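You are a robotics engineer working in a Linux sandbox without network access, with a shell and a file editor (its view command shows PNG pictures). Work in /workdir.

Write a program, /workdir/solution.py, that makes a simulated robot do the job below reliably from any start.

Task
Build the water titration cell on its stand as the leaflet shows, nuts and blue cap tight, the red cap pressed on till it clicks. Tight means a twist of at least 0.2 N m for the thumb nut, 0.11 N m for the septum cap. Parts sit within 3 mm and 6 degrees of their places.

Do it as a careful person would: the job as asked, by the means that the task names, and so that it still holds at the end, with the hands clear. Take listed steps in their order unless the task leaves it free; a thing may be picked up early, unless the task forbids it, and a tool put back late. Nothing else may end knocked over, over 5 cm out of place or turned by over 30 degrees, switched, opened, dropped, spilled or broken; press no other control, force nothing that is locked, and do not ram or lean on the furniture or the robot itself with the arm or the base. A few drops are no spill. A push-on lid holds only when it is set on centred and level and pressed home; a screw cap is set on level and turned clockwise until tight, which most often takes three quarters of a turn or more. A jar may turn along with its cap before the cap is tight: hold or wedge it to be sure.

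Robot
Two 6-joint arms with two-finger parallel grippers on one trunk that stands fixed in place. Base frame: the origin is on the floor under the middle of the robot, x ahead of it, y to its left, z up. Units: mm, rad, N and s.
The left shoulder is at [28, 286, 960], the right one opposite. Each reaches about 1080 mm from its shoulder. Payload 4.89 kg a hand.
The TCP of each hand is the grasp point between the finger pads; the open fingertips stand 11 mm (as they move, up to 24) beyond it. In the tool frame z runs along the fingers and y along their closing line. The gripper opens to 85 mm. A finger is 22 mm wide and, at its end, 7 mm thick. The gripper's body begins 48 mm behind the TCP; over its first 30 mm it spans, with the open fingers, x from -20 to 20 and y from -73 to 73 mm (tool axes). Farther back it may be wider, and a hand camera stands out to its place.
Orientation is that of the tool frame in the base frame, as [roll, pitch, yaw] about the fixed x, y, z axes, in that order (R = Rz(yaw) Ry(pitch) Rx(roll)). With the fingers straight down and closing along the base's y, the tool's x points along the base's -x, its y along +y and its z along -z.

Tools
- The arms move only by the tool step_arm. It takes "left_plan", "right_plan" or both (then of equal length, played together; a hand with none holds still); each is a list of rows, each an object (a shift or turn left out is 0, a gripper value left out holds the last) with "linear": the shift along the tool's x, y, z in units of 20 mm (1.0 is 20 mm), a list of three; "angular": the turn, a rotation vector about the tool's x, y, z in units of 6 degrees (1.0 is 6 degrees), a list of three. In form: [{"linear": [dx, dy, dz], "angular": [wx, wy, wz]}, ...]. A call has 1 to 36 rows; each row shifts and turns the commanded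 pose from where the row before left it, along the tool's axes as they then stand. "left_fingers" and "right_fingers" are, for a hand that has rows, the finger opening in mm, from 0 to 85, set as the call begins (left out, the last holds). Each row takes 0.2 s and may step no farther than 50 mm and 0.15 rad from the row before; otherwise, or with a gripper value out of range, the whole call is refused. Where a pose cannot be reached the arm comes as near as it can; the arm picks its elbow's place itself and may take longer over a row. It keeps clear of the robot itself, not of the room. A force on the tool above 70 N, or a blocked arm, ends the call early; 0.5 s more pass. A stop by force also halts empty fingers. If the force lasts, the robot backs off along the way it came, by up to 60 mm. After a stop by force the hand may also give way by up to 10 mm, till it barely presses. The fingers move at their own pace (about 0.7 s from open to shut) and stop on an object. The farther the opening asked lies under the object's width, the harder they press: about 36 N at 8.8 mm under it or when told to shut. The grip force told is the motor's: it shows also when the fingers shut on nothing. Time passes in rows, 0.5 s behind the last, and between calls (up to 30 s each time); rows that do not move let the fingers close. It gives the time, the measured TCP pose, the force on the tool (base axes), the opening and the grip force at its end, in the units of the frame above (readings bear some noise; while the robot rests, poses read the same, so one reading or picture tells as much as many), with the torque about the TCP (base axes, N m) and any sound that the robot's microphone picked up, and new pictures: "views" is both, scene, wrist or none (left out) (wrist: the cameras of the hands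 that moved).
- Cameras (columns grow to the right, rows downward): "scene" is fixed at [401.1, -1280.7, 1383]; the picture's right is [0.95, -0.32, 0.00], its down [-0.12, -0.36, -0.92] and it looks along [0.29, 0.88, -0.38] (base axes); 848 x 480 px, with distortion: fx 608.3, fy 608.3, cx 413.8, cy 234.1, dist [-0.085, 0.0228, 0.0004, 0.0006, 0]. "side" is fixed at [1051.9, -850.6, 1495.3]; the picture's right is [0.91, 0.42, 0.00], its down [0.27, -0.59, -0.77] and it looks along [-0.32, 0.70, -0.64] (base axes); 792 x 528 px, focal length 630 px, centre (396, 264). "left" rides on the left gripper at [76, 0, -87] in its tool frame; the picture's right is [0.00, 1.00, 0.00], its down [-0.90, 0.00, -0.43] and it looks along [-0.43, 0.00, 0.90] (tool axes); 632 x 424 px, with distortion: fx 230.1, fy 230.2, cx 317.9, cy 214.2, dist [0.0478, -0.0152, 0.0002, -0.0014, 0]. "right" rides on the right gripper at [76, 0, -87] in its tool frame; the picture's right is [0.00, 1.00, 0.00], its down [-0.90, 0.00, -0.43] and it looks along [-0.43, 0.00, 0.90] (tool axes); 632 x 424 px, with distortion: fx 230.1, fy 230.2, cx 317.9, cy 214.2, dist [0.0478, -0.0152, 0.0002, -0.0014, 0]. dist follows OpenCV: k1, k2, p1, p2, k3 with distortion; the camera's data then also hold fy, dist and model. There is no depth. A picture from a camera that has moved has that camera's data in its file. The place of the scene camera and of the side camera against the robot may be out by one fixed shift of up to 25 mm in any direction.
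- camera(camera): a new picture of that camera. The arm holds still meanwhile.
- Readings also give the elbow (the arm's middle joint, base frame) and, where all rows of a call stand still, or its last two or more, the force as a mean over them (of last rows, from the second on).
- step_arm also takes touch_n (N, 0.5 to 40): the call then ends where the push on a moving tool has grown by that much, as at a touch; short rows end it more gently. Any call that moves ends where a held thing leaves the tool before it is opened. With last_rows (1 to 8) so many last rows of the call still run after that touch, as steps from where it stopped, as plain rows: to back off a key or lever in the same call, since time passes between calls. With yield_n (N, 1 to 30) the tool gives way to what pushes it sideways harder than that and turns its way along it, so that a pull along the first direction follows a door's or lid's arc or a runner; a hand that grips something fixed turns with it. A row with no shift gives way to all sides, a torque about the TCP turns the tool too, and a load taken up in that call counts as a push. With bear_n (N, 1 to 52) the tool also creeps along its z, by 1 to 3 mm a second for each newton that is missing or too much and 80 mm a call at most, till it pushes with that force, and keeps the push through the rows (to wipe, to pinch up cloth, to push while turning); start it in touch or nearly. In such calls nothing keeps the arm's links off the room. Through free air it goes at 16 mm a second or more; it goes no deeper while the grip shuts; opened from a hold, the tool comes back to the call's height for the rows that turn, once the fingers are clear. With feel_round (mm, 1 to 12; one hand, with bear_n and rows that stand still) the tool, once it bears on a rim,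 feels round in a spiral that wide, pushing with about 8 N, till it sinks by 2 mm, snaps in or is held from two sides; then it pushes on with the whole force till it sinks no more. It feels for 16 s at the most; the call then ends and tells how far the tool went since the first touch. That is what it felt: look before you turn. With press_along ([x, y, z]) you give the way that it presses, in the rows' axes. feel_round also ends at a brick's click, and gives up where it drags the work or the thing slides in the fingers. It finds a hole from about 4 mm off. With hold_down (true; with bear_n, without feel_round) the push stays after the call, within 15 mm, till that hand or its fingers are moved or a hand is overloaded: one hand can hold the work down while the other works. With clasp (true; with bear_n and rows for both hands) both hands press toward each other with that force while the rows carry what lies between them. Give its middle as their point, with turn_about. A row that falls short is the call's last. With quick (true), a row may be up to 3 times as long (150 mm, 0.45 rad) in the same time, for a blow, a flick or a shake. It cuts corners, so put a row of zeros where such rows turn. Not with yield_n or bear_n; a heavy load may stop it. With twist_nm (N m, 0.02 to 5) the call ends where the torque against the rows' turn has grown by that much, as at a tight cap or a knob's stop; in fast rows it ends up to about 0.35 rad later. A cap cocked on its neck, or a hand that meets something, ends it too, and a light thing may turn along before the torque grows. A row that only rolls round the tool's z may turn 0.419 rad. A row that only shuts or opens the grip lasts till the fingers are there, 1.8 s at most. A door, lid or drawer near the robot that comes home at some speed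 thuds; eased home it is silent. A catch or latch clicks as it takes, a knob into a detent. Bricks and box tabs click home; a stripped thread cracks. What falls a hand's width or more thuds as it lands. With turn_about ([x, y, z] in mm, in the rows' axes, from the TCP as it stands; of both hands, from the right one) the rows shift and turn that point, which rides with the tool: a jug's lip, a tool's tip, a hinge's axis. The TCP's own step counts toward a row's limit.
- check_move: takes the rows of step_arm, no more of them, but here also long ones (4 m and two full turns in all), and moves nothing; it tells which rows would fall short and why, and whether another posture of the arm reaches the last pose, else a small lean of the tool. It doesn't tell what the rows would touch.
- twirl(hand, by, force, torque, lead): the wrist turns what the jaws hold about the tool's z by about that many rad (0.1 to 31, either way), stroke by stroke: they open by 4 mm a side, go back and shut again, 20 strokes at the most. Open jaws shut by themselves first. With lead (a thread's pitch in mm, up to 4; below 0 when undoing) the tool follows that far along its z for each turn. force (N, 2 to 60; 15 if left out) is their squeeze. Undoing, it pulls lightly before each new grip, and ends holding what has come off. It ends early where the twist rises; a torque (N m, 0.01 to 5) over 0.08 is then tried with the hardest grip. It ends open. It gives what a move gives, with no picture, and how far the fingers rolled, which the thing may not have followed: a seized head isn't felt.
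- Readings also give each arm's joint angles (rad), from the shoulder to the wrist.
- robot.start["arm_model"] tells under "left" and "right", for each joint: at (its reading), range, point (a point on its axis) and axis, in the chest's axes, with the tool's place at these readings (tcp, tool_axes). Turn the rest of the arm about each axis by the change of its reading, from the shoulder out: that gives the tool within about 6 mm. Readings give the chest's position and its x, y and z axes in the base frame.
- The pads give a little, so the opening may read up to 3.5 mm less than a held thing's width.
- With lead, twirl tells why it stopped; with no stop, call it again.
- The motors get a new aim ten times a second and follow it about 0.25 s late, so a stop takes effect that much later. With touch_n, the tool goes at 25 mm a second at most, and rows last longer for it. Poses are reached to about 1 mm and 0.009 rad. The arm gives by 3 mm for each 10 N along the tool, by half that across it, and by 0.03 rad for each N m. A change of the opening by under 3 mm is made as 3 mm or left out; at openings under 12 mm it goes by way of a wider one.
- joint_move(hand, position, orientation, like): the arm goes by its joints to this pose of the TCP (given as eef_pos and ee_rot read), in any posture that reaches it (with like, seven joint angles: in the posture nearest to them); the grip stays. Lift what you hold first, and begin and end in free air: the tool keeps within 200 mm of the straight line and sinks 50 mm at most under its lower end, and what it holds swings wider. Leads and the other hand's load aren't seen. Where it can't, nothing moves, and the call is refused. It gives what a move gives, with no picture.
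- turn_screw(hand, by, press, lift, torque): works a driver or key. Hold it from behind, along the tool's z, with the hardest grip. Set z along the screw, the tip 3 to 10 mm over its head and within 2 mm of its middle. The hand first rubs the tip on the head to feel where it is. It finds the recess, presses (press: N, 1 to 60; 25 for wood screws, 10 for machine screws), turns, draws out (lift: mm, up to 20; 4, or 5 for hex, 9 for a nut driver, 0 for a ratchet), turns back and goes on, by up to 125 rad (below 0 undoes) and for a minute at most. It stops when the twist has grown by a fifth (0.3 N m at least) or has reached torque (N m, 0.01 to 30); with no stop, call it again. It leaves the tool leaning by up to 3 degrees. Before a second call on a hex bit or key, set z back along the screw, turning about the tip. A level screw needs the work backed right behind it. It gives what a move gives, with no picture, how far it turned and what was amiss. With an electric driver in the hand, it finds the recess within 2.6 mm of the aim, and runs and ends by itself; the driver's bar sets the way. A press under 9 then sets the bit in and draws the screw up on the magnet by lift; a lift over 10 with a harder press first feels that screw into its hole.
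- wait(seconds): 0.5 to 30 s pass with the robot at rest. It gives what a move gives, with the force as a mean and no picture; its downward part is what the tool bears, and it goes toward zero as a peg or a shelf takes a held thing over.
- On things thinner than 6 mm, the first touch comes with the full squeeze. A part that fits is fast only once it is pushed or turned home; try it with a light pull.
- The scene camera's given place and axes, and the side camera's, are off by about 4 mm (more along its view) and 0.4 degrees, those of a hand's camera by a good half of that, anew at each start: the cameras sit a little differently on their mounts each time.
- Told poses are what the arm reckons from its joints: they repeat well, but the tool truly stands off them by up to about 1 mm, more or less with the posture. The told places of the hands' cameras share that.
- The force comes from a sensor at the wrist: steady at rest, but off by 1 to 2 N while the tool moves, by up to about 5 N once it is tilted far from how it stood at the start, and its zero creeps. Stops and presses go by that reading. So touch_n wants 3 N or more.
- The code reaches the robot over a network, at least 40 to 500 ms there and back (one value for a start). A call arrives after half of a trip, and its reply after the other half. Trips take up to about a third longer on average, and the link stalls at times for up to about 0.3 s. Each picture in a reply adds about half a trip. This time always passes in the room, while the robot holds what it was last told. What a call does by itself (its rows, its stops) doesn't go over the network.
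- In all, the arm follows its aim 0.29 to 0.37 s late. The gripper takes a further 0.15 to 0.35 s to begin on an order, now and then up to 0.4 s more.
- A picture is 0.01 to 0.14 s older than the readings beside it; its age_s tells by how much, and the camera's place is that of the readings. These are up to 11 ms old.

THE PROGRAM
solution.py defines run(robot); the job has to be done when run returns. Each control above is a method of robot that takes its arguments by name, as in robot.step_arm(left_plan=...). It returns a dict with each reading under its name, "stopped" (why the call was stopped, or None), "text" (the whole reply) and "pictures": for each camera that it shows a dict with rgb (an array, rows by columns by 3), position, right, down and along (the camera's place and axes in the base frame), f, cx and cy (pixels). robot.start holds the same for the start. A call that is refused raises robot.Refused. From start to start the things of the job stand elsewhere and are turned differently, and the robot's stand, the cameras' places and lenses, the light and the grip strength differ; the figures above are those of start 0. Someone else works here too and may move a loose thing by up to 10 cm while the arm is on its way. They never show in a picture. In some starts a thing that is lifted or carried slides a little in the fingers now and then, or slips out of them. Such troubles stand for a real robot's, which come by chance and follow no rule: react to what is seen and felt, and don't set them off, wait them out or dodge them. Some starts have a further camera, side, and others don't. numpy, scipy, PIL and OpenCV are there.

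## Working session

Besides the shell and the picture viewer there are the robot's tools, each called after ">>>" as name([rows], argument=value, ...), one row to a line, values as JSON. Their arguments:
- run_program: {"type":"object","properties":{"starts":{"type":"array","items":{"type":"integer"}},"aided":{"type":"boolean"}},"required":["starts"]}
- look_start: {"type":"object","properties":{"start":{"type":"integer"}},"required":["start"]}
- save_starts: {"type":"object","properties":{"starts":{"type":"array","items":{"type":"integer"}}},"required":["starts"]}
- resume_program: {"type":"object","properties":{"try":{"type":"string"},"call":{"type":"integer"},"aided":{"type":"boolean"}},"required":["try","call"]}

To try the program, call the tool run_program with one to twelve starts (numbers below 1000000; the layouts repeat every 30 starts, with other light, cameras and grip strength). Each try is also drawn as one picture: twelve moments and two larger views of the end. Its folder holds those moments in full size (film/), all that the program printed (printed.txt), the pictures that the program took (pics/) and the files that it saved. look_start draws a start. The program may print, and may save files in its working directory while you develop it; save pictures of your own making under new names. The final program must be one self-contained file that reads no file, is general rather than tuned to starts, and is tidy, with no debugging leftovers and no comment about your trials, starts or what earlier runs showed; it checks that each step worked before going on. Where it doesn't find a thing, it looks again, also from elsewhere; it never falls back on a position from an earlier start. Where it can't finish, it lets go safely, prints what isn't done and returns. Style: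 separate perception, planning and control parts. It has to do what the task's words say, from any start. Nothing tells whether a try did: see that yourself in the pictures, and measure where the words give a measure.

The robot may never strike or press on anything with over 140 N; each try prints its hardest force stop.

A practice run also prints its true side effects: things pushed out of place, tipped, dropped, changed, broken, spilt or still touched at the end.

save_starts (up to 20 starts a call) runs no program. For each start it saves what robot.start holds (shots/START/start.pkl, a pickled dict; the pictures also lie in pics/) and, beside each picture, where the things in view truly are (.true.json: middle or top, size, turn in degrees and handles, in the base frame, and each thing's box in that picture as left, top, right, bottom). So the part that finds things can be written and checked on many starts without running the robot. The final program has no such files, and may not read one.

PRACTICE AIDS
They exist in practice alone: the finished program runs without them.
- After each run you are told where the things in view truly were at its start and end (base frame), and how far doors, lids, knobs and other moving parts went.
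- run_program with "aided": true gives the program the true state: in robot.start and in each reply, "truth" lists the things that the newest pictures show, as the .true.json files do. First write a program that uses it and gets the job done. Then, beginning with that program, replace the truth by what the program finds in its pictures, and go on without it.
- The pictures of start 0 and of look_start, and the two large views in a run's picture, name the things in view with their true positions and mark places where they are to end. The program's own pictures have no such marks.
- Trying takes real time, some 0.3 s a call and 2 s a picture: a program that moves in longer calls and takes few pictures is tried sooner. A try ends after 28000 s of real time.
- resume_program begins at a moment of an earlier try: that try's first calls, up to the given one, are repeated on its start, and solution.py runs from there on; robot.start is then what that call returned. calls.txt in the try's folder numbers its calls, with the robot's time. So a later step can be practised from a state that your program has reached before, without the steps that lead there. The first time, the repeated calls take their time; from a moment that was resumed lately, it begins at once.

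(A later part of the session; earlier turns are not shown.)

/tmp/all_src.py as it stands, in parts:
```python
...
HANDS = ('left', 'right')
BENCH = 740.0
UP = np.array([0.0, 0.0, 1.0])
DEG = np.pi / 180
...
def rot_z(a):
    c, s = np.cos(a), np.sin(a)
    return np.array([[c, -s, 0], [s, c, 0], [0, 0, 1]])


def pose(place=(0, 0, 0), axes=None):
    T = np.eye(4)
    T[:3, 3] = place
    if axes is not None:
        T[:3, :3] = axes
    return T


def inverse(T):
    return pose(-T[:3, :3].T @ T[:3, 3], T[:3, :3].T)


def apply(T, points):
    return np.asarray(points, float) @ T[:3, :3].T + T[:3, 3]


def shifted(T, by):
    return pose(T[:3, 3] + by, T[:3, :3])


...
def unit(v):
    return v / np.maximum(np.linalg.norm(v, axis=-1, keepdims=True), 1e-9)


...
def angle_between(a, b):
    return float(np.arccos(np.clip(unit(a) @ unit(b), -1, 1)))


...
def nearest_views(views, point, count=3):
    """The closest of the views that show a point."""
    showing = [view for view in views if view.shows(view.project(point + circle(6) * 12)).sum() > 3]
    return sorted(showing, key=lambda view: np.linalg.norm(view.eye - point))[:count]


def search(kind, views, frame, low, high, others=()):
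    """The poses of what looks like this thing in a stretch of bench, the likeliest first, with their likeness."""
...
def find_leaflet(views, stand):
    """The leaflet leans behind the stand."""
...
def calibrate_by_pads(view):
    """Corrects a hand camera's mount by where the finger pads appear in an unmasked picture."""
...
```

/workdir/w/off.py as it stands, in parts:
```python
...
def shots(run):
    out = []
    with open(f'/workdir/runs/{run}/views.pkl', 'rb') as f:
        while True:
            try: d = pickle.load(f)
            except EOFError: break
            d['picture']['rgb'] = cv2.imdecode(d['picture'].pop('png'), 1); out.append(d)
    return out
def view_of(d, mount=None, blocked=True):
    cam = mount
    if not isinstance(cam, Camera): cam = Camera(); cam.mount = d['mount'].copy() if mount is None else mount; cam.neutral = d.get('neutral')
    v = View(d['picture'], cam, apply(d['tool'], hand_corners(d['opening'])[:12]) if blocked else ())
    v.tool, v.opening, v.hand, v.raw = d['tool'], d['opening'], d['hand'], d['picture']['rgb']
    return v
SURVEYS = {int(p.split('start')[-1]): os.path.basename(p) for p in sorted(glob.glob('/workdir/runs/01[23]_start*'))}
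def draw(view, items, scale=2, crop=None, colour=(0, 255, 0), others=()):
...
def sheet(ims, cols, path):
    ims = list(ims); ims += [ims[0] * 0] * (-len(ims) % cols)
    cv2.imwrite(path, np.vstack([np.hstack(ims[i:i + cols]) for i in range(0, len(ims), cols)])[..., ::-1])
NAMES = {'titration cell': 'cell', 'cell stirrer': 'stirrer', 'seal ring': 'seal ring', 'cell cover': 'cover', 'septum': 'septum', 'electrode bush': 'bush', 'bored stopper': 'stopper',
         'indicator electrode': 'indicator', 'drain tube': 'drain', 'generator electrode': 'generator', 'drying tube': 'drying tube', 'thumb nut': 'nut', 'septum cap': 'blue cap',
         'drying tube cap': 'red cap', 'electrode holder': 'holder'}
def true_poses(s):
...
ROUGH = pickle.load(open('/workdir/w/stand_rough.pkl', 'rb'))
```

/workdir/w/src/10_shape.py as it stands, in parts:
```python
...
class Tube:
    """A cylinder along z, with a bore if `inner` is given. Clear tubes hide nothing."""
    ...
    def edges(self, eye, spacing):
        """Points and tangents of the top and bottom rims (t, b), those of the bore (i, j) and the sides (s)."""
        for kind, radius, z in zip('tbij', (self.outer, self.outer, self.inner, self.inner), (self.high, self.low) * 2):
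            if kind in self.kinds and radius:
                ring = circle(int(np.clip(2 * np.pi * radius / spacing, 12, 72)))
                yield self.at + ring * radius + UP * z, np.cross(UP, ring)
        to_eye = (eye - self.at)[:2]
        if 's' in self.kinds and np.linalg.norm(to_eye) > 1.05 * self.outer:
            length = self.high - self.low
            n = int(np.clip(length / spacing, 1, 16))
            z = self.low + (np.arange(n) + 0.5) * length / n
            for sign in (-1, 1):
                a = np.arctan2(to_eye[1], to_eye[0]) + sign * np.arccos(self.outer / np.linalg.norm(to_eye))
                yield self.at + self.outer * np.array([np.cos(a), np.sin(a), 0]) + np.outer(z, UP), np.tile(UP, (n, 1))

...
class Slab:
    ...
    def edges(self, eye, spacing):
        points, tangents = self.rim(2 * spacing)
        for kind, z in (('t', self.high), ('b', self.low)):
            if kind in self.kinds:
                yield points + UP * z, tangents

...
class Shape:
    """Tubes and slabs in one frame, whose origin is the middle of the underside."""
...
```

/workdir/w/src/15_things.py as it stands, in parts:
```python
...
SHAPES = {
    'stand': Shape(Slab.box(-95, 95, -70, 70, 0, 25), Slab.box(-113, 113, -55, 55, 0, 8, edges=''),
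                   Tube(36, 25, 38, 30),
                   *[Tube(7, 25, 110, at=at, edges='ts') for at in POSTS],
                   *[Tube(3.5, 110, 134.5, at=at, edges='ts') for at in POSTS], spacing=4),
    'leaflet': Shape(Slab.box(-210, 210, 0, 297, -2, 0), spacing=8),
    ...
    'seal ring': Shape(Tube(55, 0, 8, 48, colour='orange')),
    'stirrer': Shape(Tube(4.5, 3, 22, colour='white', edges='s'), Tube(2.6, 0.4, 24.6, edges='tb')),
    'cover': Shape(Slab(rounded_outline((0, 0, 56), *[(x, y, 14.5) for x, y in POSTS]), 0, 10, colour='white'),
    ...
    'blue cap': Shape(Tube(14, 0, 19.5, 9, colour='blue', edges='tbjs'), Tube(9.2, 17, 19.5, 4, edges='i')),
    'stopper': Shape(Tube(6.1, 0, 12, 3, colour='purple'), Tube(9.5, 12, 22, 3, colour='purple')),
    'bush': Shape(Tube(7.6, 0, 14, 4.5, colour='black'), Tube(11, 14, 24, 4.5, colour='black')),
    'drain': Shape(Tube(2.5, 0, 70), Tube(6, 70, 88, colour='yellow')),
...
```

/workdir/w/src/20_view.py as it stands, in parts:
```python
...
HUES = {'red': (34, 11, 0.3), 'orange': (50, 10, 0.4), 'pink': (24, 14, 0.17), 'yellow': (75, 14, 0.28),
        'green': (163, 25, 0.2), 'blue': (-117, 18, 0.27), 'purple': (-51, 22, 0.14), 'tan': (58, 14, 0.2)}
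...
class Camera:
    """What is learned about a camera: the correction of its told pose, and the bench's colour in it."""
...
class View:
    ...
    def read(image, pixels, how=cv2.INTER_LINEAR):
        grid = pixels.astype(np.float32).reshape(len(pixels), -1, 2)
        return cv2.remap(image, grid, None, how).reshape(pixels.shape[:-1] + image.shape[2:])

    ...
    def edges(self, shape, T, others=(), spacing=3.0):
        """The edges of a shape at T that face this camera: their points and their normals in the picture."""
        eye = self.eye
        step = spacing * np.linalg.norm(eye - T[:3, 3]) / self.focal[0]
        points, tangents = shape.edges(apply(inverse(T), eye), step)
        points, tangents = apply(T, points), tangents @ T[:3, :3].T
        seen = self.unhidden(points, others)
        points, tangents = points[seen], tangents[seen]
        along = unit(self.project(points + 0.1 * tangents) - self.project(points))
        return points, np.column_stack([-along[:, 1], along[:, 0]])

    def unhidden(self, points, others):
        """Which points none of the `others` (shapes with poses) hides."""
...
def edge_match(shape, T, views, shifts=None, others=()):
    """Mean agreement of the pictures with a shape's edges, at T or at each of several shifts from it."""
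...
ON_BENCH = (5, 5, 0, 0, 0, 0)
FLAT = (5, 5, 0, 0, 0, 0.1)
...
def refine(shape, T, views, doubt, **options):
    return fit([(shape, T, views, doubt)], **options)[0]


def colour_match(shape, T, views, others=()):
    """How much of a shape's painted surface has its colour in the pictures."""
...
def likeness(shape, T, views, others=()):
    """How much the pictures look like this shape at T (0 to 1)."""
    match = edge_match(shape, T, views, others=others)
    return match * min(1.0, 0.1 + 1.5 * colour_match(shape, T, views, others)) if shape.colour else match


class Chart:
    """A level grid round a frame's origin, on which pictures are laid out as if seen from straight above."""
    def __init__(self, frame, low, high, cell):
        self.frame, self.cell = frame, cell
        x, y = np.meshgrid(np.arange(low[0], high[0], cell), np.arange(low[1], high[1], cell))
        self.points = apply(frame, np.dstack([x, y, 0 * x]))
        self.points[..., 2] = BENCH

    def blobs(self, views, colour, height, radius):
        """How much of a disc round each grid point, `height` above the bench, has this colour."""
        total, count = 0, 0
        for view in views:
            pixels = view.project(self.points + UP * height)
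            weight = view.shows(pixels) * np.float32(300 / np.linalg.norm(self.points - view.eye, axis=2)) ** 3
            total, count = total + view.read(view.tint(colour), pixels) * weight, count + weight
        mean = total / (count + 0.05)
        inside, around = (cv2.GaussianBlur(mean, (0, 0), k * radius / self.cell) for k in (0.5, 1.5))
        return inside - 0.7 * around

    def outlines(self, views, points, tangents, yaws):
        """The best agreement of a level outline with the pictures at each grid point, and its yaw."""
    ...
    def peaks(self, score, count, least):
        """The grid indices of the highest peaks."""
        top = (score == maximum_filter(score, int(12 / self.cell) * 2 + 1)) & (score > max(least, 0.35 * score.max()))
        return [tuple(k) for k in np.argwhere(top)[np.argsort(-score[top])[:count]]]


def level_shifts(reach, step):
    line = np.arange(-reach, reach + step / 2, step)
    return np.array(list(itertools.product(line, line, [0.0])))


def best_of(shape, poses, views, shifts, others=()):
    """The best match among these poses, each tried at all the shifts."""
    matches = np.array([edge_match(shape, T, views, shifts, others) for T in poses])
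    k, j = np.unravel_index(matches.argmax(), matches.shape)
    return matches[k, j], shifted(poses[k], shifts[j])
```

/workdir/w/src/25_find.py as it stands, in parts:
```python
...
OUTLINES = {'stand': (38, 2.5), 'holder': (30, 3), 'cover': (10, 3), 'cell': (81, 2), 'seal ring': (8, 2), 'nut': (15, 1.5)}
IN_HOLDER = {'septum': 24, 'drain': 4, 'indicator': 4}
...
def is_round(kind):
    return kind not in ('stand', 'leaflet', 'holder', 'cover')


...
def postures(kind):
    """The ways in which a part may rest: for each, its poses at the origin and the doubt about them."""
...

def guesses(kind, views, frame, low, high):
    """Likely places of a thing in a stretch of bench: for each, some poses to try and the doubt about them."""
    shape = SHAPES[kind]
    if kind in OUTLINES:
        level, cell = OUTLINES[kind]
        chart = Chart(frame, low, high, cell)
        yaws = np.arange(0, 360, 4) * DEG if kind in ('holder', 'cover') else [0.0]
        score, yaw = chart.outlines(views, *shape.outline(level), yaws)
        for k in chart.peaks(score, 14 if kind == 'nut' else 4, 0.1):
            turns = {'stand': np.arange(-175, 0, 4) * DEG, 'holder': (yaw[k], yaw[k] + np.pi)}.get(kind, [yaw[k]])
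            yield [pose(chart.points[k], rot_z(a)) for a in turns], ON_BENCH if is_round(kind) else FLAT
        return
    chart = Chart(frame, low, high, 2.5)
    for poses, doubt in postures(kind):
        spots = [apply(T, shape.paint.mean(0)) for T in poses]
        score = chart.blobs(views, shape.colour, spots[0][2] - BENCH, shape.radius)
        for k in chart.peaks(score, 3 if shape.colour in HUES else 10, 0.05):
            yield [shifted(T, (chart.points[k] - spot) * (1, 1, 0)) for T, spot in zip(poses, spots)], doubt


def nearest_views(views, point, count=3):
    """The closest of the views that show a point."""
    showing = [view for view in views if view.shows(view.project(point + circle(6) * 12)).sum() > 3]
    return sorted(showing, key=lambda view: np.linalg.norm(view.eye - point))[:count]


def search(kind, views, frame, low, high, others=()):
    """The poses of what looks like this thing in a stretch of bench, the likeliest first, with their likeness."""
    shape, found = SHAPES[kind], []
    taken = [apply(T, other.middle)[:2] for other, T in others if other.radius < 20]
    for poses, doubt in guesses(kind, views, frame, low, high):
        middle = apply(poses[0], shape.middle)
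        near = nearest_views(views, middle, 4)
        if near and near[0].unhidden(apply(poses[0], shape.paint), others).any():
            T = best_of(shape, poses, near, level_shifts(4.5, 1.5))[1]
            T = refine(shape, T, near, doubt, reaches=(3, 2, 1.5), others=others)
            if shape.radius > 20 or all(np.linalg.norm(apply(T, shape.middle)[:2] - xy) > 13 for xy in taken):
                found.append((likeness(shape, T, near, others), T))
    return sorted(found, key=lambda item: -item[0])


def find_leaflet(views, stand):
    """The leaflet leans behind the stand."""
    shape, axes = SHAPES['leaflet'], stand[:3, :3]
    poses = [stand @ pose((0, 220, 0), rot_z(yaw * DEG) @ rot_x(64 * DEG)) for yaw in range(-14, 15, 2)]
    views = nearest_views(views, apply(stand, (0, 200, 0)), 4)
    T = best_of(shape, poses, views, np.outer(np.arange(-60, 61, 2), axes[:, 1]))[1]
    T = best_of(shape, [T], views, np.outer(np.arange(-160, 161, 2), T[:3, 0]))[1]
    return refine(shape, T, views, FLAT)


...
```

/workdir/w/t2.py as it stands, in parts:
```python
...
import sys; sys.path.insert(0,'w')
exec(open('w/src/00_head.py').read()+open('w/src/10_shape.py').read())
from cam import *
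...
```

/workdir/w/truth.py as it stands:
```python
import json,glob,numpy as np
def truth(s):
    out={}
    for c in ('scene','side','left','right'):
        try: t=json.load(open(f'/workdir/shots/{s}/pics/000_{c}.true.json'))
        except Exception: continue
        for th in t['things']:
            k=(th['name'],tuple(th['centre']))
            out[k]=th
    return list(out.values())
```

```bash
cd /workdir/w; cat > t14.py <<'EOF'
from off import *
ORDER=['holder','cover','cell','seal ring','generator','blue cap','red cap','indicator','drain','septum','stopper','drying tube','bush','stirrer','nut','nut']
def go(s):
    D=shots(SURVEYS[s]); C={h:Camera() for h in HANDS}; pads={}; t0=time.time()
    for d in D:
        if d['hand'] not in pads: pads[d['hand']]=calibrate_by_pads(view_of(d,C[d['hand']],False))
    V=[view_of(d,C[d['hand']]) for d in D]
    m,S=search('stand',V,ROUGH[s],(-90,-90),(90,90))[0]
    L=find_leaflet(V,S); others=[(SHAPES['stand'],S),(SHAPES['leaflet'],L)]
    line=f'{s}: stand {m:.2f} leaf {edge_match(SHAPES["leaflet"],L,V):.2f} {apply(inverse(S),L[:3,3])[:2].round()} |'; TP=true_poses(s)
    for k in ORDER:
        t=time.time(); F=search(k,V,S,(-600,-260),(600,300),others); sh=SHAPES[k]
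        def err(T): return min((np.linalg.norm(apply(T,sh.middle)-apply(P,sh.middle)),abs(angle_between(T[:3,2],P[:3,2])/DEG-(0 if k!='stirrer' else 90))-(0 if k!='stirrer' else 90)) for kk,P,_ in TP if kk==k)
        if not F: line+=f' {k} NONE |'; continue
        e,a=err(F[0][1]); wrong=[m for m,T in F if err(T)[0]>6 or abs(err(T)[1])>25]
        R.setdefault(k,[]).append((F[0][0],max(wrong,default=0),e,time.time()-t))
        if e>1.6 or abs(a)>8 or max(wrong,default=0)>F[0][0]-0.08: line+=f' {k} {F[0][0]:.2f}/{max(wrong,default=0):.2f} e{e:.1f} a{a:.0f} |'
        others.append((sh,F[0][1]))
    print(line,f'{time.time()-t0:.0f}s',flush=True)
R={}
for s in ([int(a) for a in sys.argv[1:]] or sorted(SURVEYS)): go(s)
for k,v in R.items(): v=np.array(v); print(f'{k:12} score min/med',v[:,0].min().round(2),np.median(v[:,0]).round(2),'wrong max',v[:,1].max().round(2),'err',np.median(v[:,2]).round(2),'t',v[:,3].mean().round(2))
EOF
python3 t14.py
```

```text
Traceback (most recent call last):
  File "/workdir/w/t14.py", line 21, in <module>
    for s in ([int(a) for a in sys.argv[1:]] or sorted(SURVEYS)): go(s)
                                                                  ~~^^^
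  File "/workdir/w/t14.py", line 8, in go
    m,S=search('stand',V,ROUGH[s],(-90,-90),(90,90))[0]
        ~~~~~~^^^^^^^^^^^^^^^^^^^^^^^^^^^^^^^^^^^^^^
  File "/tmp/all_src.py", line 656, in search
    for poses, doubt in guesses(kind, views, frame, low, high):
                        ~~~~~~~^^^^^^^^^^^^^^^^^^^^^^^^^^^^^^^
  File "/tmp/all_src.py", line 633, in guesses
    score, yaw = chart.outlines(views, *shape.outline(level), yaws)
                                        ^^^^^^^^^^^^^
AttributeError: 'Shape' object has no attribute 'outline'
```

```bash
cd /workdir/w; python3 - <<'EOF'
s=open('src/10_shape.py').read()
s=s.rstrip('\n')+'''

    def outline(self, level):
        """The edges on one level, as seen from straight above."""
        points, tangents = self.edges(UP * 1e5, 0.5)
        on_it = (np.abs(points[:, 2] - level) < 0.6) & (tangents[:, 2] == 0)
        return points[on_it], tangents[on_it]
'''
open('src/10_shape.py','w').write(s)
EOF
python3 t14.py
```

```text
0: stand 0.81 leaf 0.75 [ 35. 208.] | seal ring 0.95/0.07 e1.8 a0 | drain 0.53/0.13 e1.7 a1 | drying tube 0.61/0.30 e2.1 a0 | 10s
1: stand 0.74 leaf 0.75 [ 17. 228.] | blue cap 0.81/0.65 e2.3 a0 | bush 0.63/0.58 e0.5 a0 | stirrer 0.38/0.17 e1.9 a-3 | 9sTraceback (most recent call last):
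  File "/workdir/w/t14.py", line 21, in <module>
    for s in ([int(a) for a in sys.argv[1:]] or sorted(SURVEYS)): go(s)
                                                                  ~~^^^
  File "/workdir/w/t14.py", line 15, in go
    e,a=err(F[0][1]); wrong=[m for m,T in F if err(T)[0]>6 or abs(err(T)[1])>25]
        ~~~^^^^^^^^^
  File "/workdir/w/t14.py", line 13, in err
    def err(T): return min((np.linalg.norm(apply(T,sh.middle)-apply(P,sh.middle)),abs(angle_between(T[:3,2],P[:3,2])/DEG-(0 if k!='stirrer' else 90))-(0 if k!='stirrer' else 90)) for kk,P,_ in TP if kk==k)
                       ~~~^^^^^^^^^^^^^^^^^^^^^^^^^^^^^^^^^^^^^^^^^^^^^^^^^^^^^^^^^^^^^^^^^^^^^^^^^^^^^^^^^^^^^^^^^^^^^^^^^^^^^^^^^^^^^^^^^^^^^^^^^^^^^^^^^^^^^^^^^^^^^^^^^^^^^^^^^^^^^^^^^^^^^^^^^^^^^^^^^^^
ValueError: min() iterable argument is empty
```

```bash
cd /workdir/w; sed -i 's/for kk,P,_ in TP if kk==k)$/for kk,P,_ in TP+([(k,T,0)] if k not in [x[0] for x in TP] else []) if kk==k)/' t14.py; python3 t14.py
```

```text
0: stand 0.81 leaf 0.75 [ 35. 208.] | seal ring 0.95/0.07 e1.8 a0 | drain 0.53/0.13 e1.7 a1 | drying tube 0.61/0.30 e2.1 a0 | 10s
1: stand 0.74 leaf 0.75 [ 17. 228.] | blue cap 0.81/0.65 e2.3 a0 | bush 0.63/0.58 e0.5 a0 | stirrer 0.38/0.17 e1.9 a-3 | 9s
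2: stand 0.76 leaf 0.83 [-35. 222.] | septum 0.60/0.00 e1.9 a0 | bush 0.60/0.60 e269.7 a0 | stirrer 0.44/0.28 e4.0 a-2 | 9s
3: stand 0.71 leaf 0.75 [-78. 243.] | cell 0.62/0.31 e1.7 a0 | bush 0.67/0.61 e0.9 a0 | 9s
6: stand 0.73 leaf 0.87 [ 28. 238.] | holder 0.68/0.46 e2.8 a0 | cell 0.63/0.24 e1.8 a0 | generator 0.69/0.29 e2.0 a0 | red cap 0.83/0.00 e2.3 a0 | indicator 0.64/0.07 e1.7 a1 | drain 0.53/0.07 e2.4 a1 | septum 0.70/0.00 e2.1 a0 | stopper 0.64/0.40 e2.0 a0 | bush 0.57/0.47 e2.1 a0 | stirrer 0.52/0.52 e343.4 a-22 | nut 0.58/0.50 e1.6 a0 | nut 0.54/0.50 e2.2 a0 | 9s
7: stand 0.79 leaf 0.79 [-99. 199.] | holder 0.72/0.52 e1.6 a0 | cell 0.69/0.26 e2.2 a0 | red cap 0.84/0.00 e1.7 a0 | septum 0.70/0.00 e1.8 a0 | bush 0.60/0.60 e1.2 a89 | stirrer 0.61/0.17 e1.7 a-1 | nut 0.73/0.40 e2.0 a0 | 9s
9: stand 0.72 leaf 0.79 [-79. 198.] | red cap 0.80/0.00 e1.8 a0 | indicator 0.45/0.10 e1.6 a0 | septum 0.65/0.00 e2.1 a0 | 9s
13: stand 0.74 leaf 0.85 [-75. 211.] | cell 0.69/0.23 e2.6 a0 | seal ring 0.92/0.06 e2.9 a0 | drain 0.55/0.12 e1.7 a1 | drying tube 0.55/0.55 e1.4 a89 | bush 0.60/0.54 e0.7 a0 | nut 0.76/0.38 e2.8 a0 | 9s
18: stand 0.75 leaf 0.78 [ 33. 210.] | red cap 0.71/0.00 e1.8 a0 | drying tube 0.44/0.44 e0.9 a90 | stirrer 0.39/0.39 e230.9 a-39 | nut 0.61/0.36 e1.7 a0 | nut 0.36/0.36 e497.9 a0 | 8s
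19: stand 0.75 leaf 0.78 [ 68. 206.] | holder 0.80/0.43 e2.1 a0 | indicator 0.51/0.17 e3.7 a2 | drying tube 0.49/0.49 e1.3 a90 | 9s
20: stand 0.76 leaf 0.79 [ 71. 201.] | generator 0.60/0.26 e1.8 a0 | drying tube 0.63/0.63 e1.9 a90 | 9s
23: stand 0.72 leaf 0.83 [-70. 197.] | cover 0.50/0.03 e2.2 a0 | cell 0.70/0.26 e1.8 a0 | indicator 0.61/0.05 e1.7 a1 | 9s
25: stand 0.74 leaf 0.81 [ 63. 211.] | indicator 0.33/0.33 e6.3 a0 | septum 0.50/0.44 e0.7 a0 | stirrer 0.35/0.35 e77.5 a-26 | nut 0.30/0.30 e389.0 a0 | 8s
27: stand 0.74 leaf 0.78 [-14. 233.] | holder 0.72/0.49 e1.9 a0 | cell 0.69/0.29 e1.9 a0 | generator 0.67/0.29 e2.3 a0 | indicator 0.52/0.10 e2.3 a2 | drain 0.55/0.04 e1.8 a1 | drying tube 0.47/0.47 e0.9 a91 | bush 0.52/0.52 e457.8 a76 | stirrer 0.58/0.29 e2.0 a-1 | 9s
28: stand 0.76 leaf 0.93 [ 70. 242.] | indicator 0.49/0.20 e2.8 a3 | septum 0.76/0.00 e1.9 a0 | bush 0.63/0.57 e0.7 a0 | stirrer 0.61/0.40 e1.6 a-1 | 9s
holder       score min/med 0.66 0.72 wrong max 0.53 err 0.83 t 0.86
cover        score min/med 0.5 0.75 wrong max 0.08 err 0.98 t 0.88
cell         score min/med 0.61 0.69 wrong max 0.31 err 1.28 t 0.24
seal ring    score min/med 0.92 0.95 wrong max 0.07 err 1.09 t 0.3
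generator    score min/med 0.52 0.68 wrong max 0.36 err 1.22 t 0.47
blue cap     score min/med 0.68 0.81 wrong max 0.73 err 0.98 t 0.27
red cap      score min/med 0.65 0.83 wrong max 0.0 err 1.18 t 0.18
indicator    score min/med 0.33 0.5 wrong max 0.33 err 1.44 t 0.62
drain        score min/med 0.49 0.54 wrong max 0.18 err 1.35 t 0.5
septum       score min/med 0.5 0.65 wrong max 0.44 err 1.46 t 0.33
stopper      score min/med 0.57 0.63 wrong max 0.55 err 1.01 t 0.37
drying tube  score min/med 0.44 0.63 wrong max 0.63 err 1.04 t 0.71
bush         score min/med 0.52 0.63 wrong max 0.61 err 0.89 t 1.16
stirrer      score min/med 0.35 0.55 wrong max 0.52 err 1.6 t 0.36
nut          score min/med 0.3 0.69 wrong max 0.51 err 1.04 t 0.52
```

```bash
cd /workdir/w; python3 -c "
from truth import truth
for s in (7,13,18,27,6,9): print([ (t['name'],t['size'],t['yaw'],t['tilt'],t['foot_top_z']) for t in truth(s) if t['name'] in ('drying tube','electrode bush','bored stopper')])
"; cat > t15.py <<'EOF'
from off import *
ORDER=['holder','cover','cell','seal ring','generator','blue cap','red cap','indicator','drain','septum','stopper','drying tube','bush','stirrer','nut','nut']
ims=[]
for arg in sys.argv[1:]:
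    s,kind=arg.split(':'); s=int(s)
    D=shots(SURVEYS[s]); C={h:Camera() for h in HANDS}; pads={}
    for d in D:
        if d['hand'] not in pads: pads[d['hand']]=calibrate_by_pads(view_of(d,C[d['hand']],False))
    V=[view_of(d,C[d['hand']]) for d in D]
    m,S=search('stand',V,ROUGH[s],(-90,-90),(90,90))[0]
    L=find_leaflet(V,S); TP=true_poses(s); others=[(SHAPES['stand'],S),(SHAPES['leaflet'],L)]+[(SHAPES[k],T) for k,T,_ in TP if ORDER.index(k)<ORDER.index(kind)]
    F=search(kind,V,S,(-600,-260),(600,300),others); sh=SHAPES[kind]
    row=[]
    for m,T in F[:2]+[(likeness(sh,T,nearest_views(V,T[:3,3],4),others),T) for k,T,_ in TP if k==kind][:1]:
        near=nearest_views(V,apply(T,sh.middle),3)
        for v in (near*3)[:3]:
            im=draw(v,[(sh,T)],4,(apply(T,sh.middle),26),others=others); cv2.putText(im,f'{s} {m:.2f} c{colour_match(sh,T,near,others):.2f}',(2,16),0,.55,(255,255,0),1); row.append(im)
    ims+=row+[row[0]*0]*(9-len(row))
sheet(ims,9,'a.png')
EOF
python3 t15.py 2:bush 27:bush 6:stirrer 18:stirrer 25:stirrer 18:nut 25:nut
```

```text
[('electrode bush', [22.0, 22.0, 24.0], 171.0, 90, [737.0, 764.0]), ('bored stopper', [19.0, 19.0, 22.0], 17.0, 0, [740.0, 762.0]), ('drying tube', [22.0, 22.0, 70.0], -59.0, 0, [740.0, 810.0])]
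[('electrode bush', [22.0, 22.0, 24.0], 7.0, 0, [740.0, 764.0]), ('bored stopper', [19.0, 19.0, 22.0], -13.0, 0, [740.0, 762.0]), ('drying tube', [22.0, 22.0, 70.0], 179.0, 90, [738.0, 764.0])]
[('electrode bush', [22.0, 22.0, 24.0], -121.0, 0, [740.0, 764.0]), ('bored stopper', [19.0, 19.0, 22.0], -94.0, 0, [740.0, 762.0]), ('drying tube', [22.0, 22.0, 70.0], -176.0, 90, [738.0, 764.0])]
[('electrode bush', [22.0, 22.0, 24.0], -8.0, 76, [732.0, 768.0]), ('bored stopper', [19.0, 19.0, 22.0], -9.0, 0, [740.0, 762.0]), ('drying tube', [22.0, 22.0, 70.0], 38.0, 90, [736.0, 766.0])]
[('electrode bush', [22.0, 22.0, 24.0], -150.0, 0, [740.0, 764.0]), ('bored stopper', [19.0, 19.0, 22.0], -131.0, 180, [740.0, 762.0]), ('drying tube', [22.0, 22.0, 70.0], 134.0, 0, [740.0, 810.0])]
[('electrode bush', [22.0, 22.0, 24.0], 176.0, 180, [740.0, 764.0]), ('bored stopper', [19.0, 19.0, 22.0], -135.0, 0, [740.0, 762.0]), ('drying tube', [22.0, 22.0, 70.0], -129.0, 0, [740.0, 810.0])]
```

View /workdir/w/a.png

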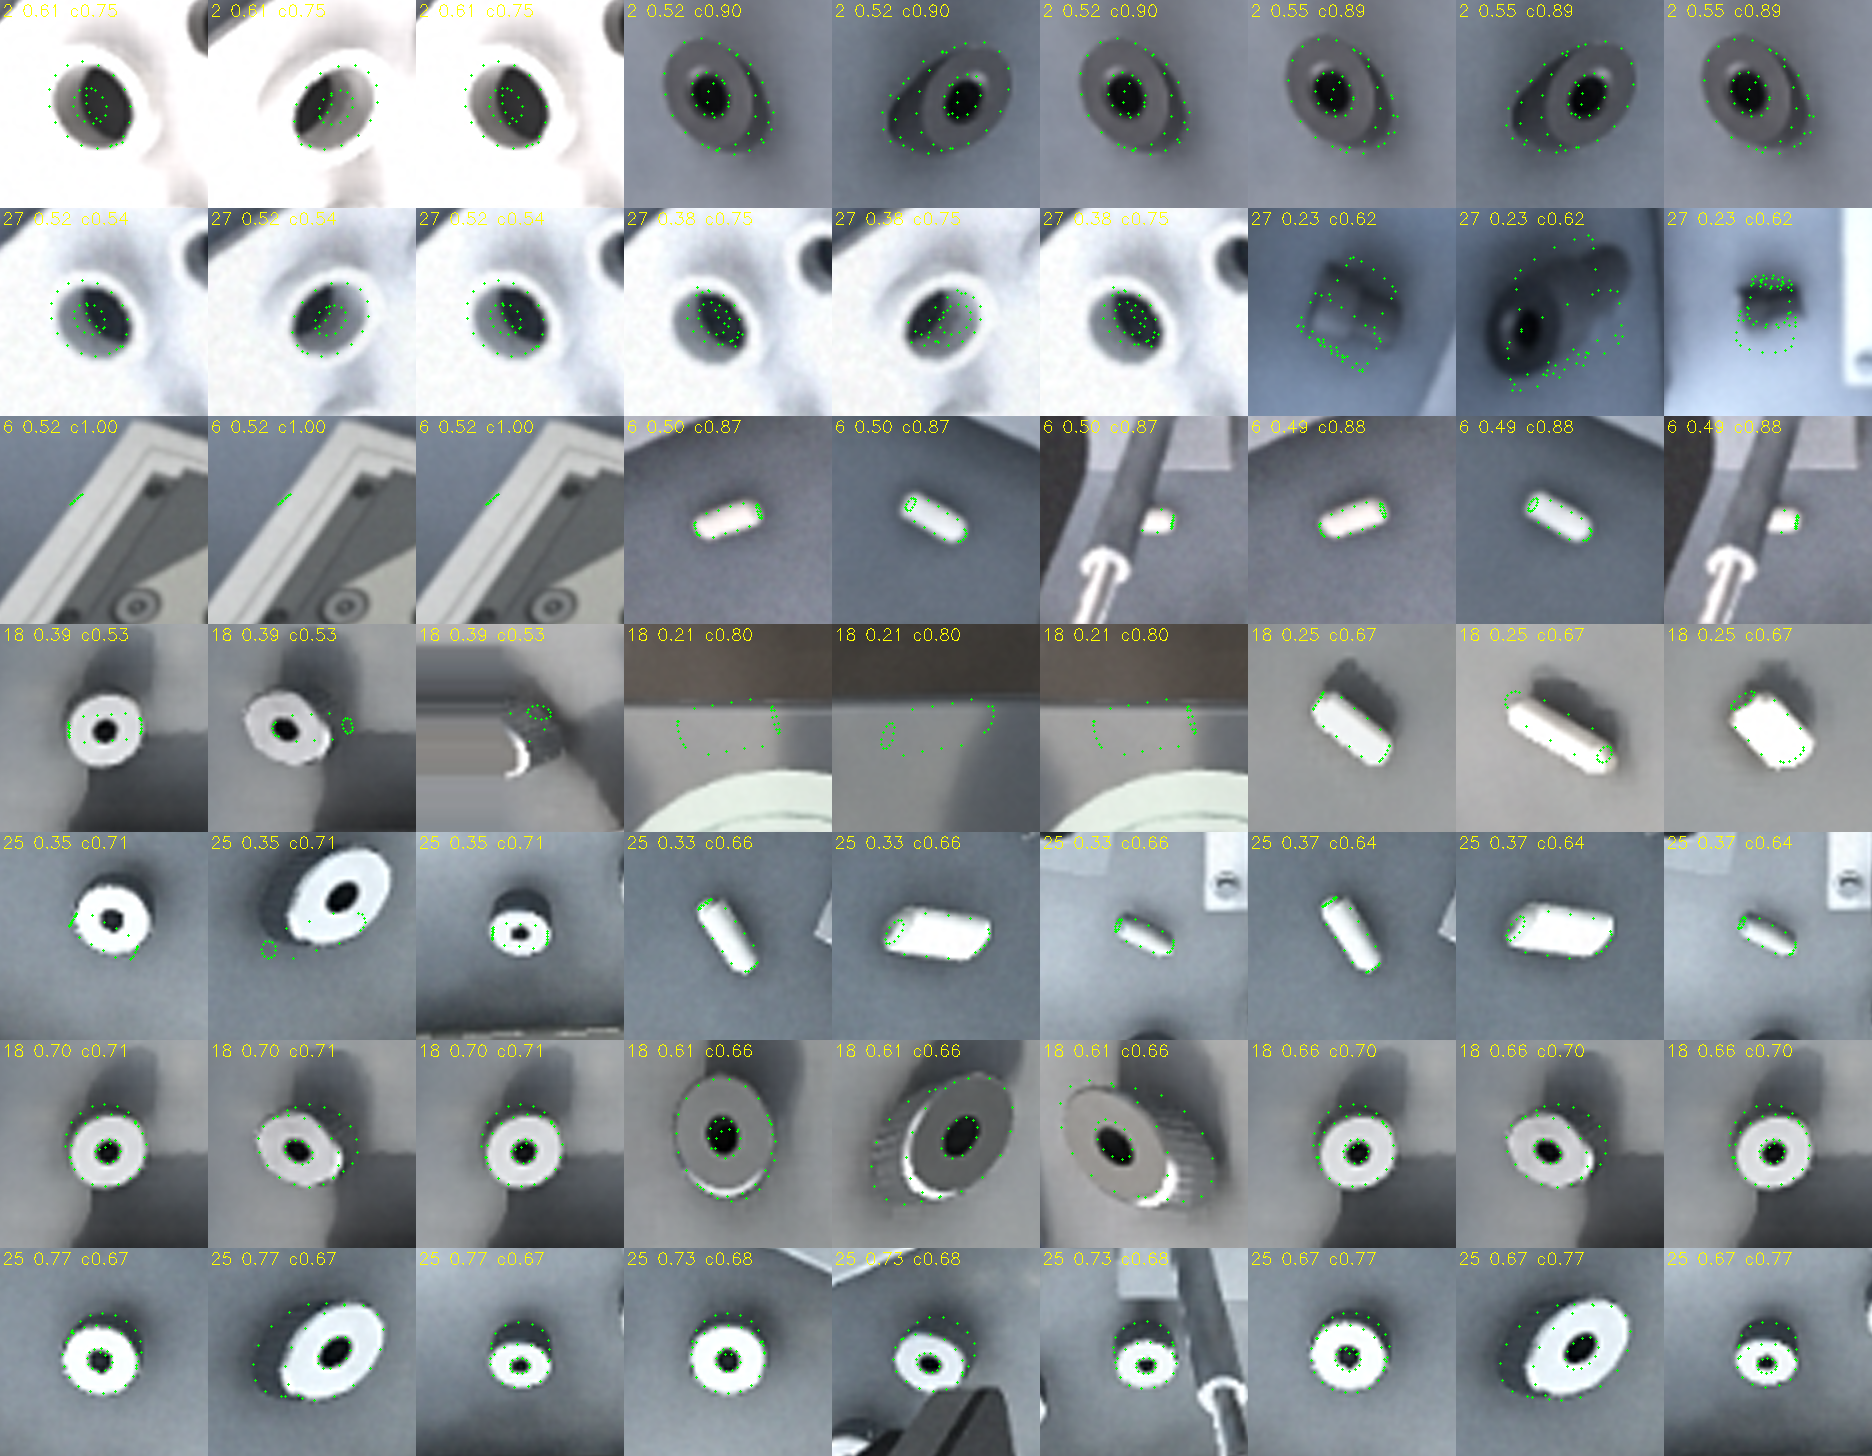

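```bash
cd /workdir/w; python3 - <<'EOF'
s=open('src/25_find.py').read()
old=s[s.index("def search("):s.index("def find_leaflet")]
s=s.replace(old,'''def footprint(shape, T):
    return cv2.convexHull(np.float32(apply(T, shape.cloud)[:, :2]))


def search(kind, views, frame, low, high, others=()):
    """The poses of what looks like this thing in a stretch of bench, the likeliest first, with their likeness."""
    shape, found = SHAPES[kind], []
    taken = [(footprint(other, T), other.height) for other, T in others]

    def is_free(T):
        x, y, z = apply(T, shape.middle)
        bottom = apply(T, shape.cloud)[:, 2].min() - BENCH
        return bottom > 3 or all(cv2.pointPolygonTest(outline, (x, y), True) < -2 for outline, _ in taken)

    for poses, doubt in guesses(kind, views, frame, low, high):
        near = nearest_views(views, apply(poses[0], shape.middle), 4)
        if near and is_free(poses[0]):
            T = best_of(shape, poses, near, level_shifts(4.5, 1.5))[1]
            T = refine(shape, T, near, doubt, reaches=(3, 2, 1.5), others=others)
            if is_free(T):
                found.append((likeness(shape, T, near, others), T))
    return sorted(found, key=lambda item: -item[0])


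''')
s=s.replace("taken = [(footprint(other, T), other.height) for other, T in others]","taken = [footprint(*other) for other in others]").replace("for outline, _ in taken","for outline in taken").replace("x, y, z = apply(T, shape.middle)","x, y, _ = apply(T, shape.middle)")
open('src/25_find.py','w').write(s)
s=open('src/15_things.py').read()
s=s.replace("Shape(Tube(4.5, 3, 22, colour='white', edges='s'), Tube(2.6, 0.4, 24.6, edges='tb'))","Shape(Tube(4.4, 0.4, 24.6, colour='white'))")
s=s.replace("Tube(7.6, 0, 14, 4.5, colour='black'), Tube(11, 14, 24, 4.5, colour='black')","Tube(7.6, 0, 14, 4.5, colour='black', edges='bjs'), Tube(11, 14, 24, 4.5, colour='black', edges='tbis')")
s=s.replace("Tube(6.1, 0, 12, 3, colour='purple'), Tube(9.5, 12, 22, 3, colour='purple')","Tube(6.1, 0, 12, 3, colour='purple', edges='bjs'), Tube(9.5, 12, 22, 3, colour='purple', edges='tbis')")
open('src/15_things.py','w').write(s)
s=open('t14.py').read()
s=s.replace("'bush','stirrer','nut','nut'","'nut','nut','bush','stirrer'")
s=s.replace("abs(angle_between(T[:3,2],P[:3,2])/DEG-(0 if k!='stirrer' else 90))-(0 if k!='stirrer' else 90))","(abs(angle_between(T[:3,2],P[:3,2])/DEG-90)-90 if k=='stirrer' else (np.arccos(np.clip(T[2,2],-1,1))-np.arccos(P[2,2]))/DEG))")
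s=s.replace("e>1.6","e>2.6")
open('t14.py','w').write(s)
EOF
sed -i "s/'bush','stirrer','nut','nut'/'nut','nut','bush','stirrer'/" t15.py; python3 t14.py
```

```text
0: stand 0.81 leaf 0.75 [ 35. 208.] | 9s
1: stand 0.74 leaf 0.75 [ 17. 228.] | stirrer 0.30/0.11 e2.6 a-0 | 8s
2: stand 0.76 leaf 0.83 [-35. 222.] | stirrer 0.33/0.20 e4.1 a-5 | 8s
3: stand 0.71 leaf 0.75 [-78. 243.] | bush 0.70/0.64 e0.9 a0 | 7s
6: stand 0.73 leaf 0.87 [ 28. 238.] | holder 0.68/0.46 e2.8 a0 | 7s
7: stand 0.79 leaf 0.79 [-99. 199.] | 7s
9: stand 0.72 leaf 0.79 [-79. 198.] | 7s
13: stand 0.74 leaf 0.85 [-75. 211.] | seal ring 0.92/0.00 e2.9 a0 | nut 0.76/0.29 e2.8 a0 | 7s
18: stand 0.75 leaf 0.78 [ 33. 210.] | stirrer 0.23/0.23 e171.9 a-31 | 7s
19: stand 0.75 leaf 0.78 [ 68. 206.] | indicator 0.51/0.17 e3.7 a2 | 8s
20: stand 0.76 leaf 0.79 [ 71. 201.] | 8s
23: stand 0.72 leaf 0.83 [-70. 197.] | stirrer 0.47/0.09 e2.0 a-11 | 7s
25: stand 0.74 leaf 0.81 [ 63. 211.] | indicator 0.33/0.33 e6.3 a0 | septum 0.50/0.44 e0.7 a0 | 7s
27: stand 0.74 leaf 0.78 [-14. 233.] | 9s
28: stand 0.76 leaf 0.93 [ 70. 242.] | indicator 0.49/0.07 e2.8 a3 | 7s
holder       score min/med 0.66 0.72 wrong max 0.53 err 0.83 t 0.84
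cover        score min/med 0.5 0.75 wrong max 0.08 err 0.98 t 0.76
cell         score min/med 0.61 0.69 wrong max 0.31 err 1.28 t 0.22
seal ring    score min/med 0.92 0.95 wrong max 0.03 err 1.09 t 0.25
generator    score min/med 0.52 0.68 wrong max 0.36 err 1.22 t 0.46
blue cap     score min/med 0.68 0.81 wrong max 0.73 err 0.98 t 0.26
red cap      score min/med 0.65 0.83 wrong max 0.0 err 1.18 t 0.18
indicator    score min/med 0.33 0.5 wrong max 0.33 err 1.44 t 0.39
drain        score min/med 0.49 0.54 wrong max 0.14 err 1.35 t 0.37
septum       score min/med 0.5 0.65 wrong max 0.44 err 1.46 t 0.3
stopper      score min/med 0.61 0.72 wrong max 0.59 err 1.04 t 0.35
drying tube  score min/med 0.44 0.63 wrong max 0.16 err 1.04 t 0.45
nut          score min/med 0.54 0.7 wrong max 0.42 err 0.98 t 0.39
bush         score min/med 0.35 0.67 wrong max 0.64 err 0.83 t 0.95
stirrer      score min/med 0.23 0.47 wrong max 0.29 err 1.6 t 0.19/workdir/w/t14.py:13: RuntimeWarning: invalid value encountered in arccos
  def err(T): return min((np.linalg.norm(apply(T,sh.middle)-apply(P,sh.middle)),(abs(angle_between(T[:3,2],P[:3,2])/DEG-90)-90 if k=='stirrer' else (np.arccos(np.clip(T[2,2],-1,1))-np.arccos(P[2,2]))/DEG)) for kk,P,_ in TP+([(k,T,0)] if k not in [x[0] for x in TP] else []) if kk==k)
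```

```bash
cd /workdir/w; python3 - <<'EOF'
s=open('src/25_find.py').read()
old=s[s.index("def guesses("):s.index("def nearest_views")]
s=s.replace(old,'''def guesses(kind, views, area, others):
    """Likely places of a thing in an area of the bench: for each, some poses to try and the doubt about them."""
    shape = SHAPES[kind]
    if kind in OUTLINES:
        level, cell = OUTLINES[kind]
        chart = Chart(*area, cell)
        yaws = np.arange(0, 360, 4) * DEG if kind in ('holder', 'cover') else [0.0]
        score, yaw = chart.outlines(views, *shape.outline(level), yaws)
        for k in chart.peaks(score * chart.vacant(others), 10 if kind == 'nut' else 4, 0.1):
            turns = {'stand': np.arange(-175, 0, 4) * DEG, 'holder': (yaw[k], yaw[k] + np.pi)}.get(kind, [yaw[k]])
            yield [pose(chart.points[k], rot_z(a)) for a in turns], ON_BENCH if is_round(kind) else FLAT
        return
    chart = Chart(*area, 2.5)
    vacant = chart.vacant(others)
    for poses, doubt in postures(kind):
        spots = [apply(T, shape.paint.mean(0)) for T in poses]
        level = spots[0][2] - BENCH
        score = chart.blobs(views, shape.colour, level, shape.radius) * (1 if level > 30 and kind in IN_HOLDER else vacant)
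        for k in chart.peaks(score, 3 if shape.colour in HUES else 10, 0.05):
            yield [shifted(T, (chart.points[k] - spot) * (1, 1, 0)) for T, spot in zip(poses, spots)], doubt


''')
old=s[s.index("def footprint("):s.index("def find_leaflet")]
s=s.replace(old,'''def search(kind, views, area, others=()):
    """The poses of what looks like this thing in an area of the bench, the likeliest first, with their likeness."""
    shape, found = SHAPES[kind], []
    for poses, doubt in guesses(kind, views, area, others):
        near = nearest_views(views, apply(poses[0], shape.middle), 4)
        if near:
            T = best_of(shape, poses, near, level_shifts(4.5, 1.5))[1]
            T = refine(shape, T, near, doubt, reaches=(3, 2, 1.5), others=others)
            found.append((likeness(shape, T, near, others), T))
    return sorted(found, key=lambda item: -item[0])


''')
open('src/25_find.py','w').write(s)
s=open('src/20_view.py').read()
s=s.replace('''        self.frame, self.cell = frame, cell
''','''        self.frame, self.low, self.cell = frame, low, cell
''')
s=s.replace('''    def blobs(self''','''    def vacant(self, others):
        """0 under and close by the `others`, 1 elsewhere."""
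        vacant = np.ones(self.points.shape[:2], np.uint8)
        for shape, T in others:
            cells = (apply(inverse(self.frame) @ T, shape.cloud)[:, :2] - self.low) / self.cell
            cv2.fillConvexPoly(vacant, cv2.convexHull(np.round(cells).astype(np.int32)), 0)
        return cv2.erode(vacant, None)

    def blobs(self''')
s=s.replace('''        seen = self.unhidden(points, others)
        points, tangents = points[seen], tangents[seen]
''','''        seen = self.unhidden(points, others) & (np.abs((unit(points - eye) * tangents).sum(1)) < 0.93)
        points, tangents = points[seen], tangents[seen]
''')
open('src/20_view.py','w').write(s)
s=open('src/10_shape.py').read()
s=s.replace("spacing, 12, 72)","spacing, 6, 72)").replace("n = int(np.clip(length / spacing, 1, 16))","n = int(np.clip(length / spacing + 0.5, 1, 24))")
open('src/10_shape.py','w').write(s)
for f in ('t14.py','t15.py'):
    s=open(f).read()
    s=s.replace("ROUGH[s],(-90,-90),(90,90))","(ROUGH[s],(-90,-90),(90,90)))").replace("S,(-600,-260),(600,300),","(S,(-600,-260),(600,300)),")
    open(f,'w').write(s)
EOF
python3 t14.py 2>/dev/null; python3 t15.py 27:bush 18:stirrer 2:stirrer 25:indicator 25:septum 3:bush 19:indicator
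```

```text
0: stand 0.82 leaf 0.76 [ 35. 209.] | 9s
1: stand 0.77 leaf 0.78 [ 28. 227.] | 8s
2: stand 0.77 leaf 0.83 [-35. 222.] | 8s
3: stand 0.72 leaf 0.75 [-78. 243.] | bush 0.69/0.61 e0.9 a0 | 9s
6: stand 0.74 leaf 0.87 [ 25. 239.] | holder 0.72/0.48 e2.7 a0 | drain 0.51/0.11 e2.7 a0 | 9s
7: stand 0.82 leaf 0.79 [-99. 200.] | 9s
9: stand 0.76 leaf 0.80 [-79. 198.] | stirrer 0.60/0.26 e2.9 a-2 | 8s
13: stand 0.75 leaf 0.80 [-66. 211.] | cell 0.69/0.23 e2.7 a0 | seal ring 0.92/0.00 e2.9 a0 | nut 0.73/0.31 e2.8 a0 | 9s
18: stand 0.77 leaf 0.78 [ 35. 209.] | stirrer 0.21/0.21 e495.8 a-34 | 9s
19: stand 0.77 leaf 0.78 [ 69. 206.] | bush 0.61/0.54 e1.6 a0 | 9s
20: stand 0.80 leaf 0.79 [ 72. 201.] | stirrer 0.38/0.30 e3.4 a-1 | 10s
23: stand 0.73 leaf 0.83 [-70. 197.] | 9s
25: stand 0.76 leaf 0.81 [ 64. 211.] | 8s
27: stand 0.77 leaf 0.77 [-14. 233.] | indicator 0.08/0.08 e187.6 a0 | 10s
28: stand 0.77 leaf 0.92 [ 70. 242.] | 9s
holder       score min/med 0.69 0.77 wrong max 0.54 err 0.72 t 0.87
cover        score min/med 0.5 0.75 wrong max 0.18 err 0.84 t 0.85
cell         score min/med 0.6 0.69 wrong max 0.31 err 1.69 t 0.23
seal ring    score min/med 0.92 0.95 wrong max 0.03 err 1.09 t 0.26
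generator    score min/med 0.51 0.69 wrong max 0.38 err 1.21 t 0.48
blue cap     score min/med 0.67 0.78 wrong max 0.75 err 0.94 t 0.28
red cap      score min/med 0.7 0.83 wrong max 0.0 err 1.29 t 0.18
indicator    score min/med 0.08 0.51 wrong max 0.21 err 0.99 t 0.74
drain        score min/med 0.5 0.57 wrong max 0.32 err 1.18 t 0.68
septum       score min/med 0.47 0.62 wrong max 0.35 err 1.33 t 0.39
stopper      score min/med 0.58 0.7 wrong max 0.51 err 1.0 t 0.37
drying tube  score min/med 0.48 0.6 wrong max 0.18 err 1.07 t 0.53
nut          score min/med 0.53 0.67 wrong max 0.4 err 1.08 t 0.4
bush         score min/med 0.48 0.65 wrong max 0.61 err 0.82 t 1.12
stirrer      score min/med 0.21 0.57 wrong max 0.39 err 1.52 t 0.3
```

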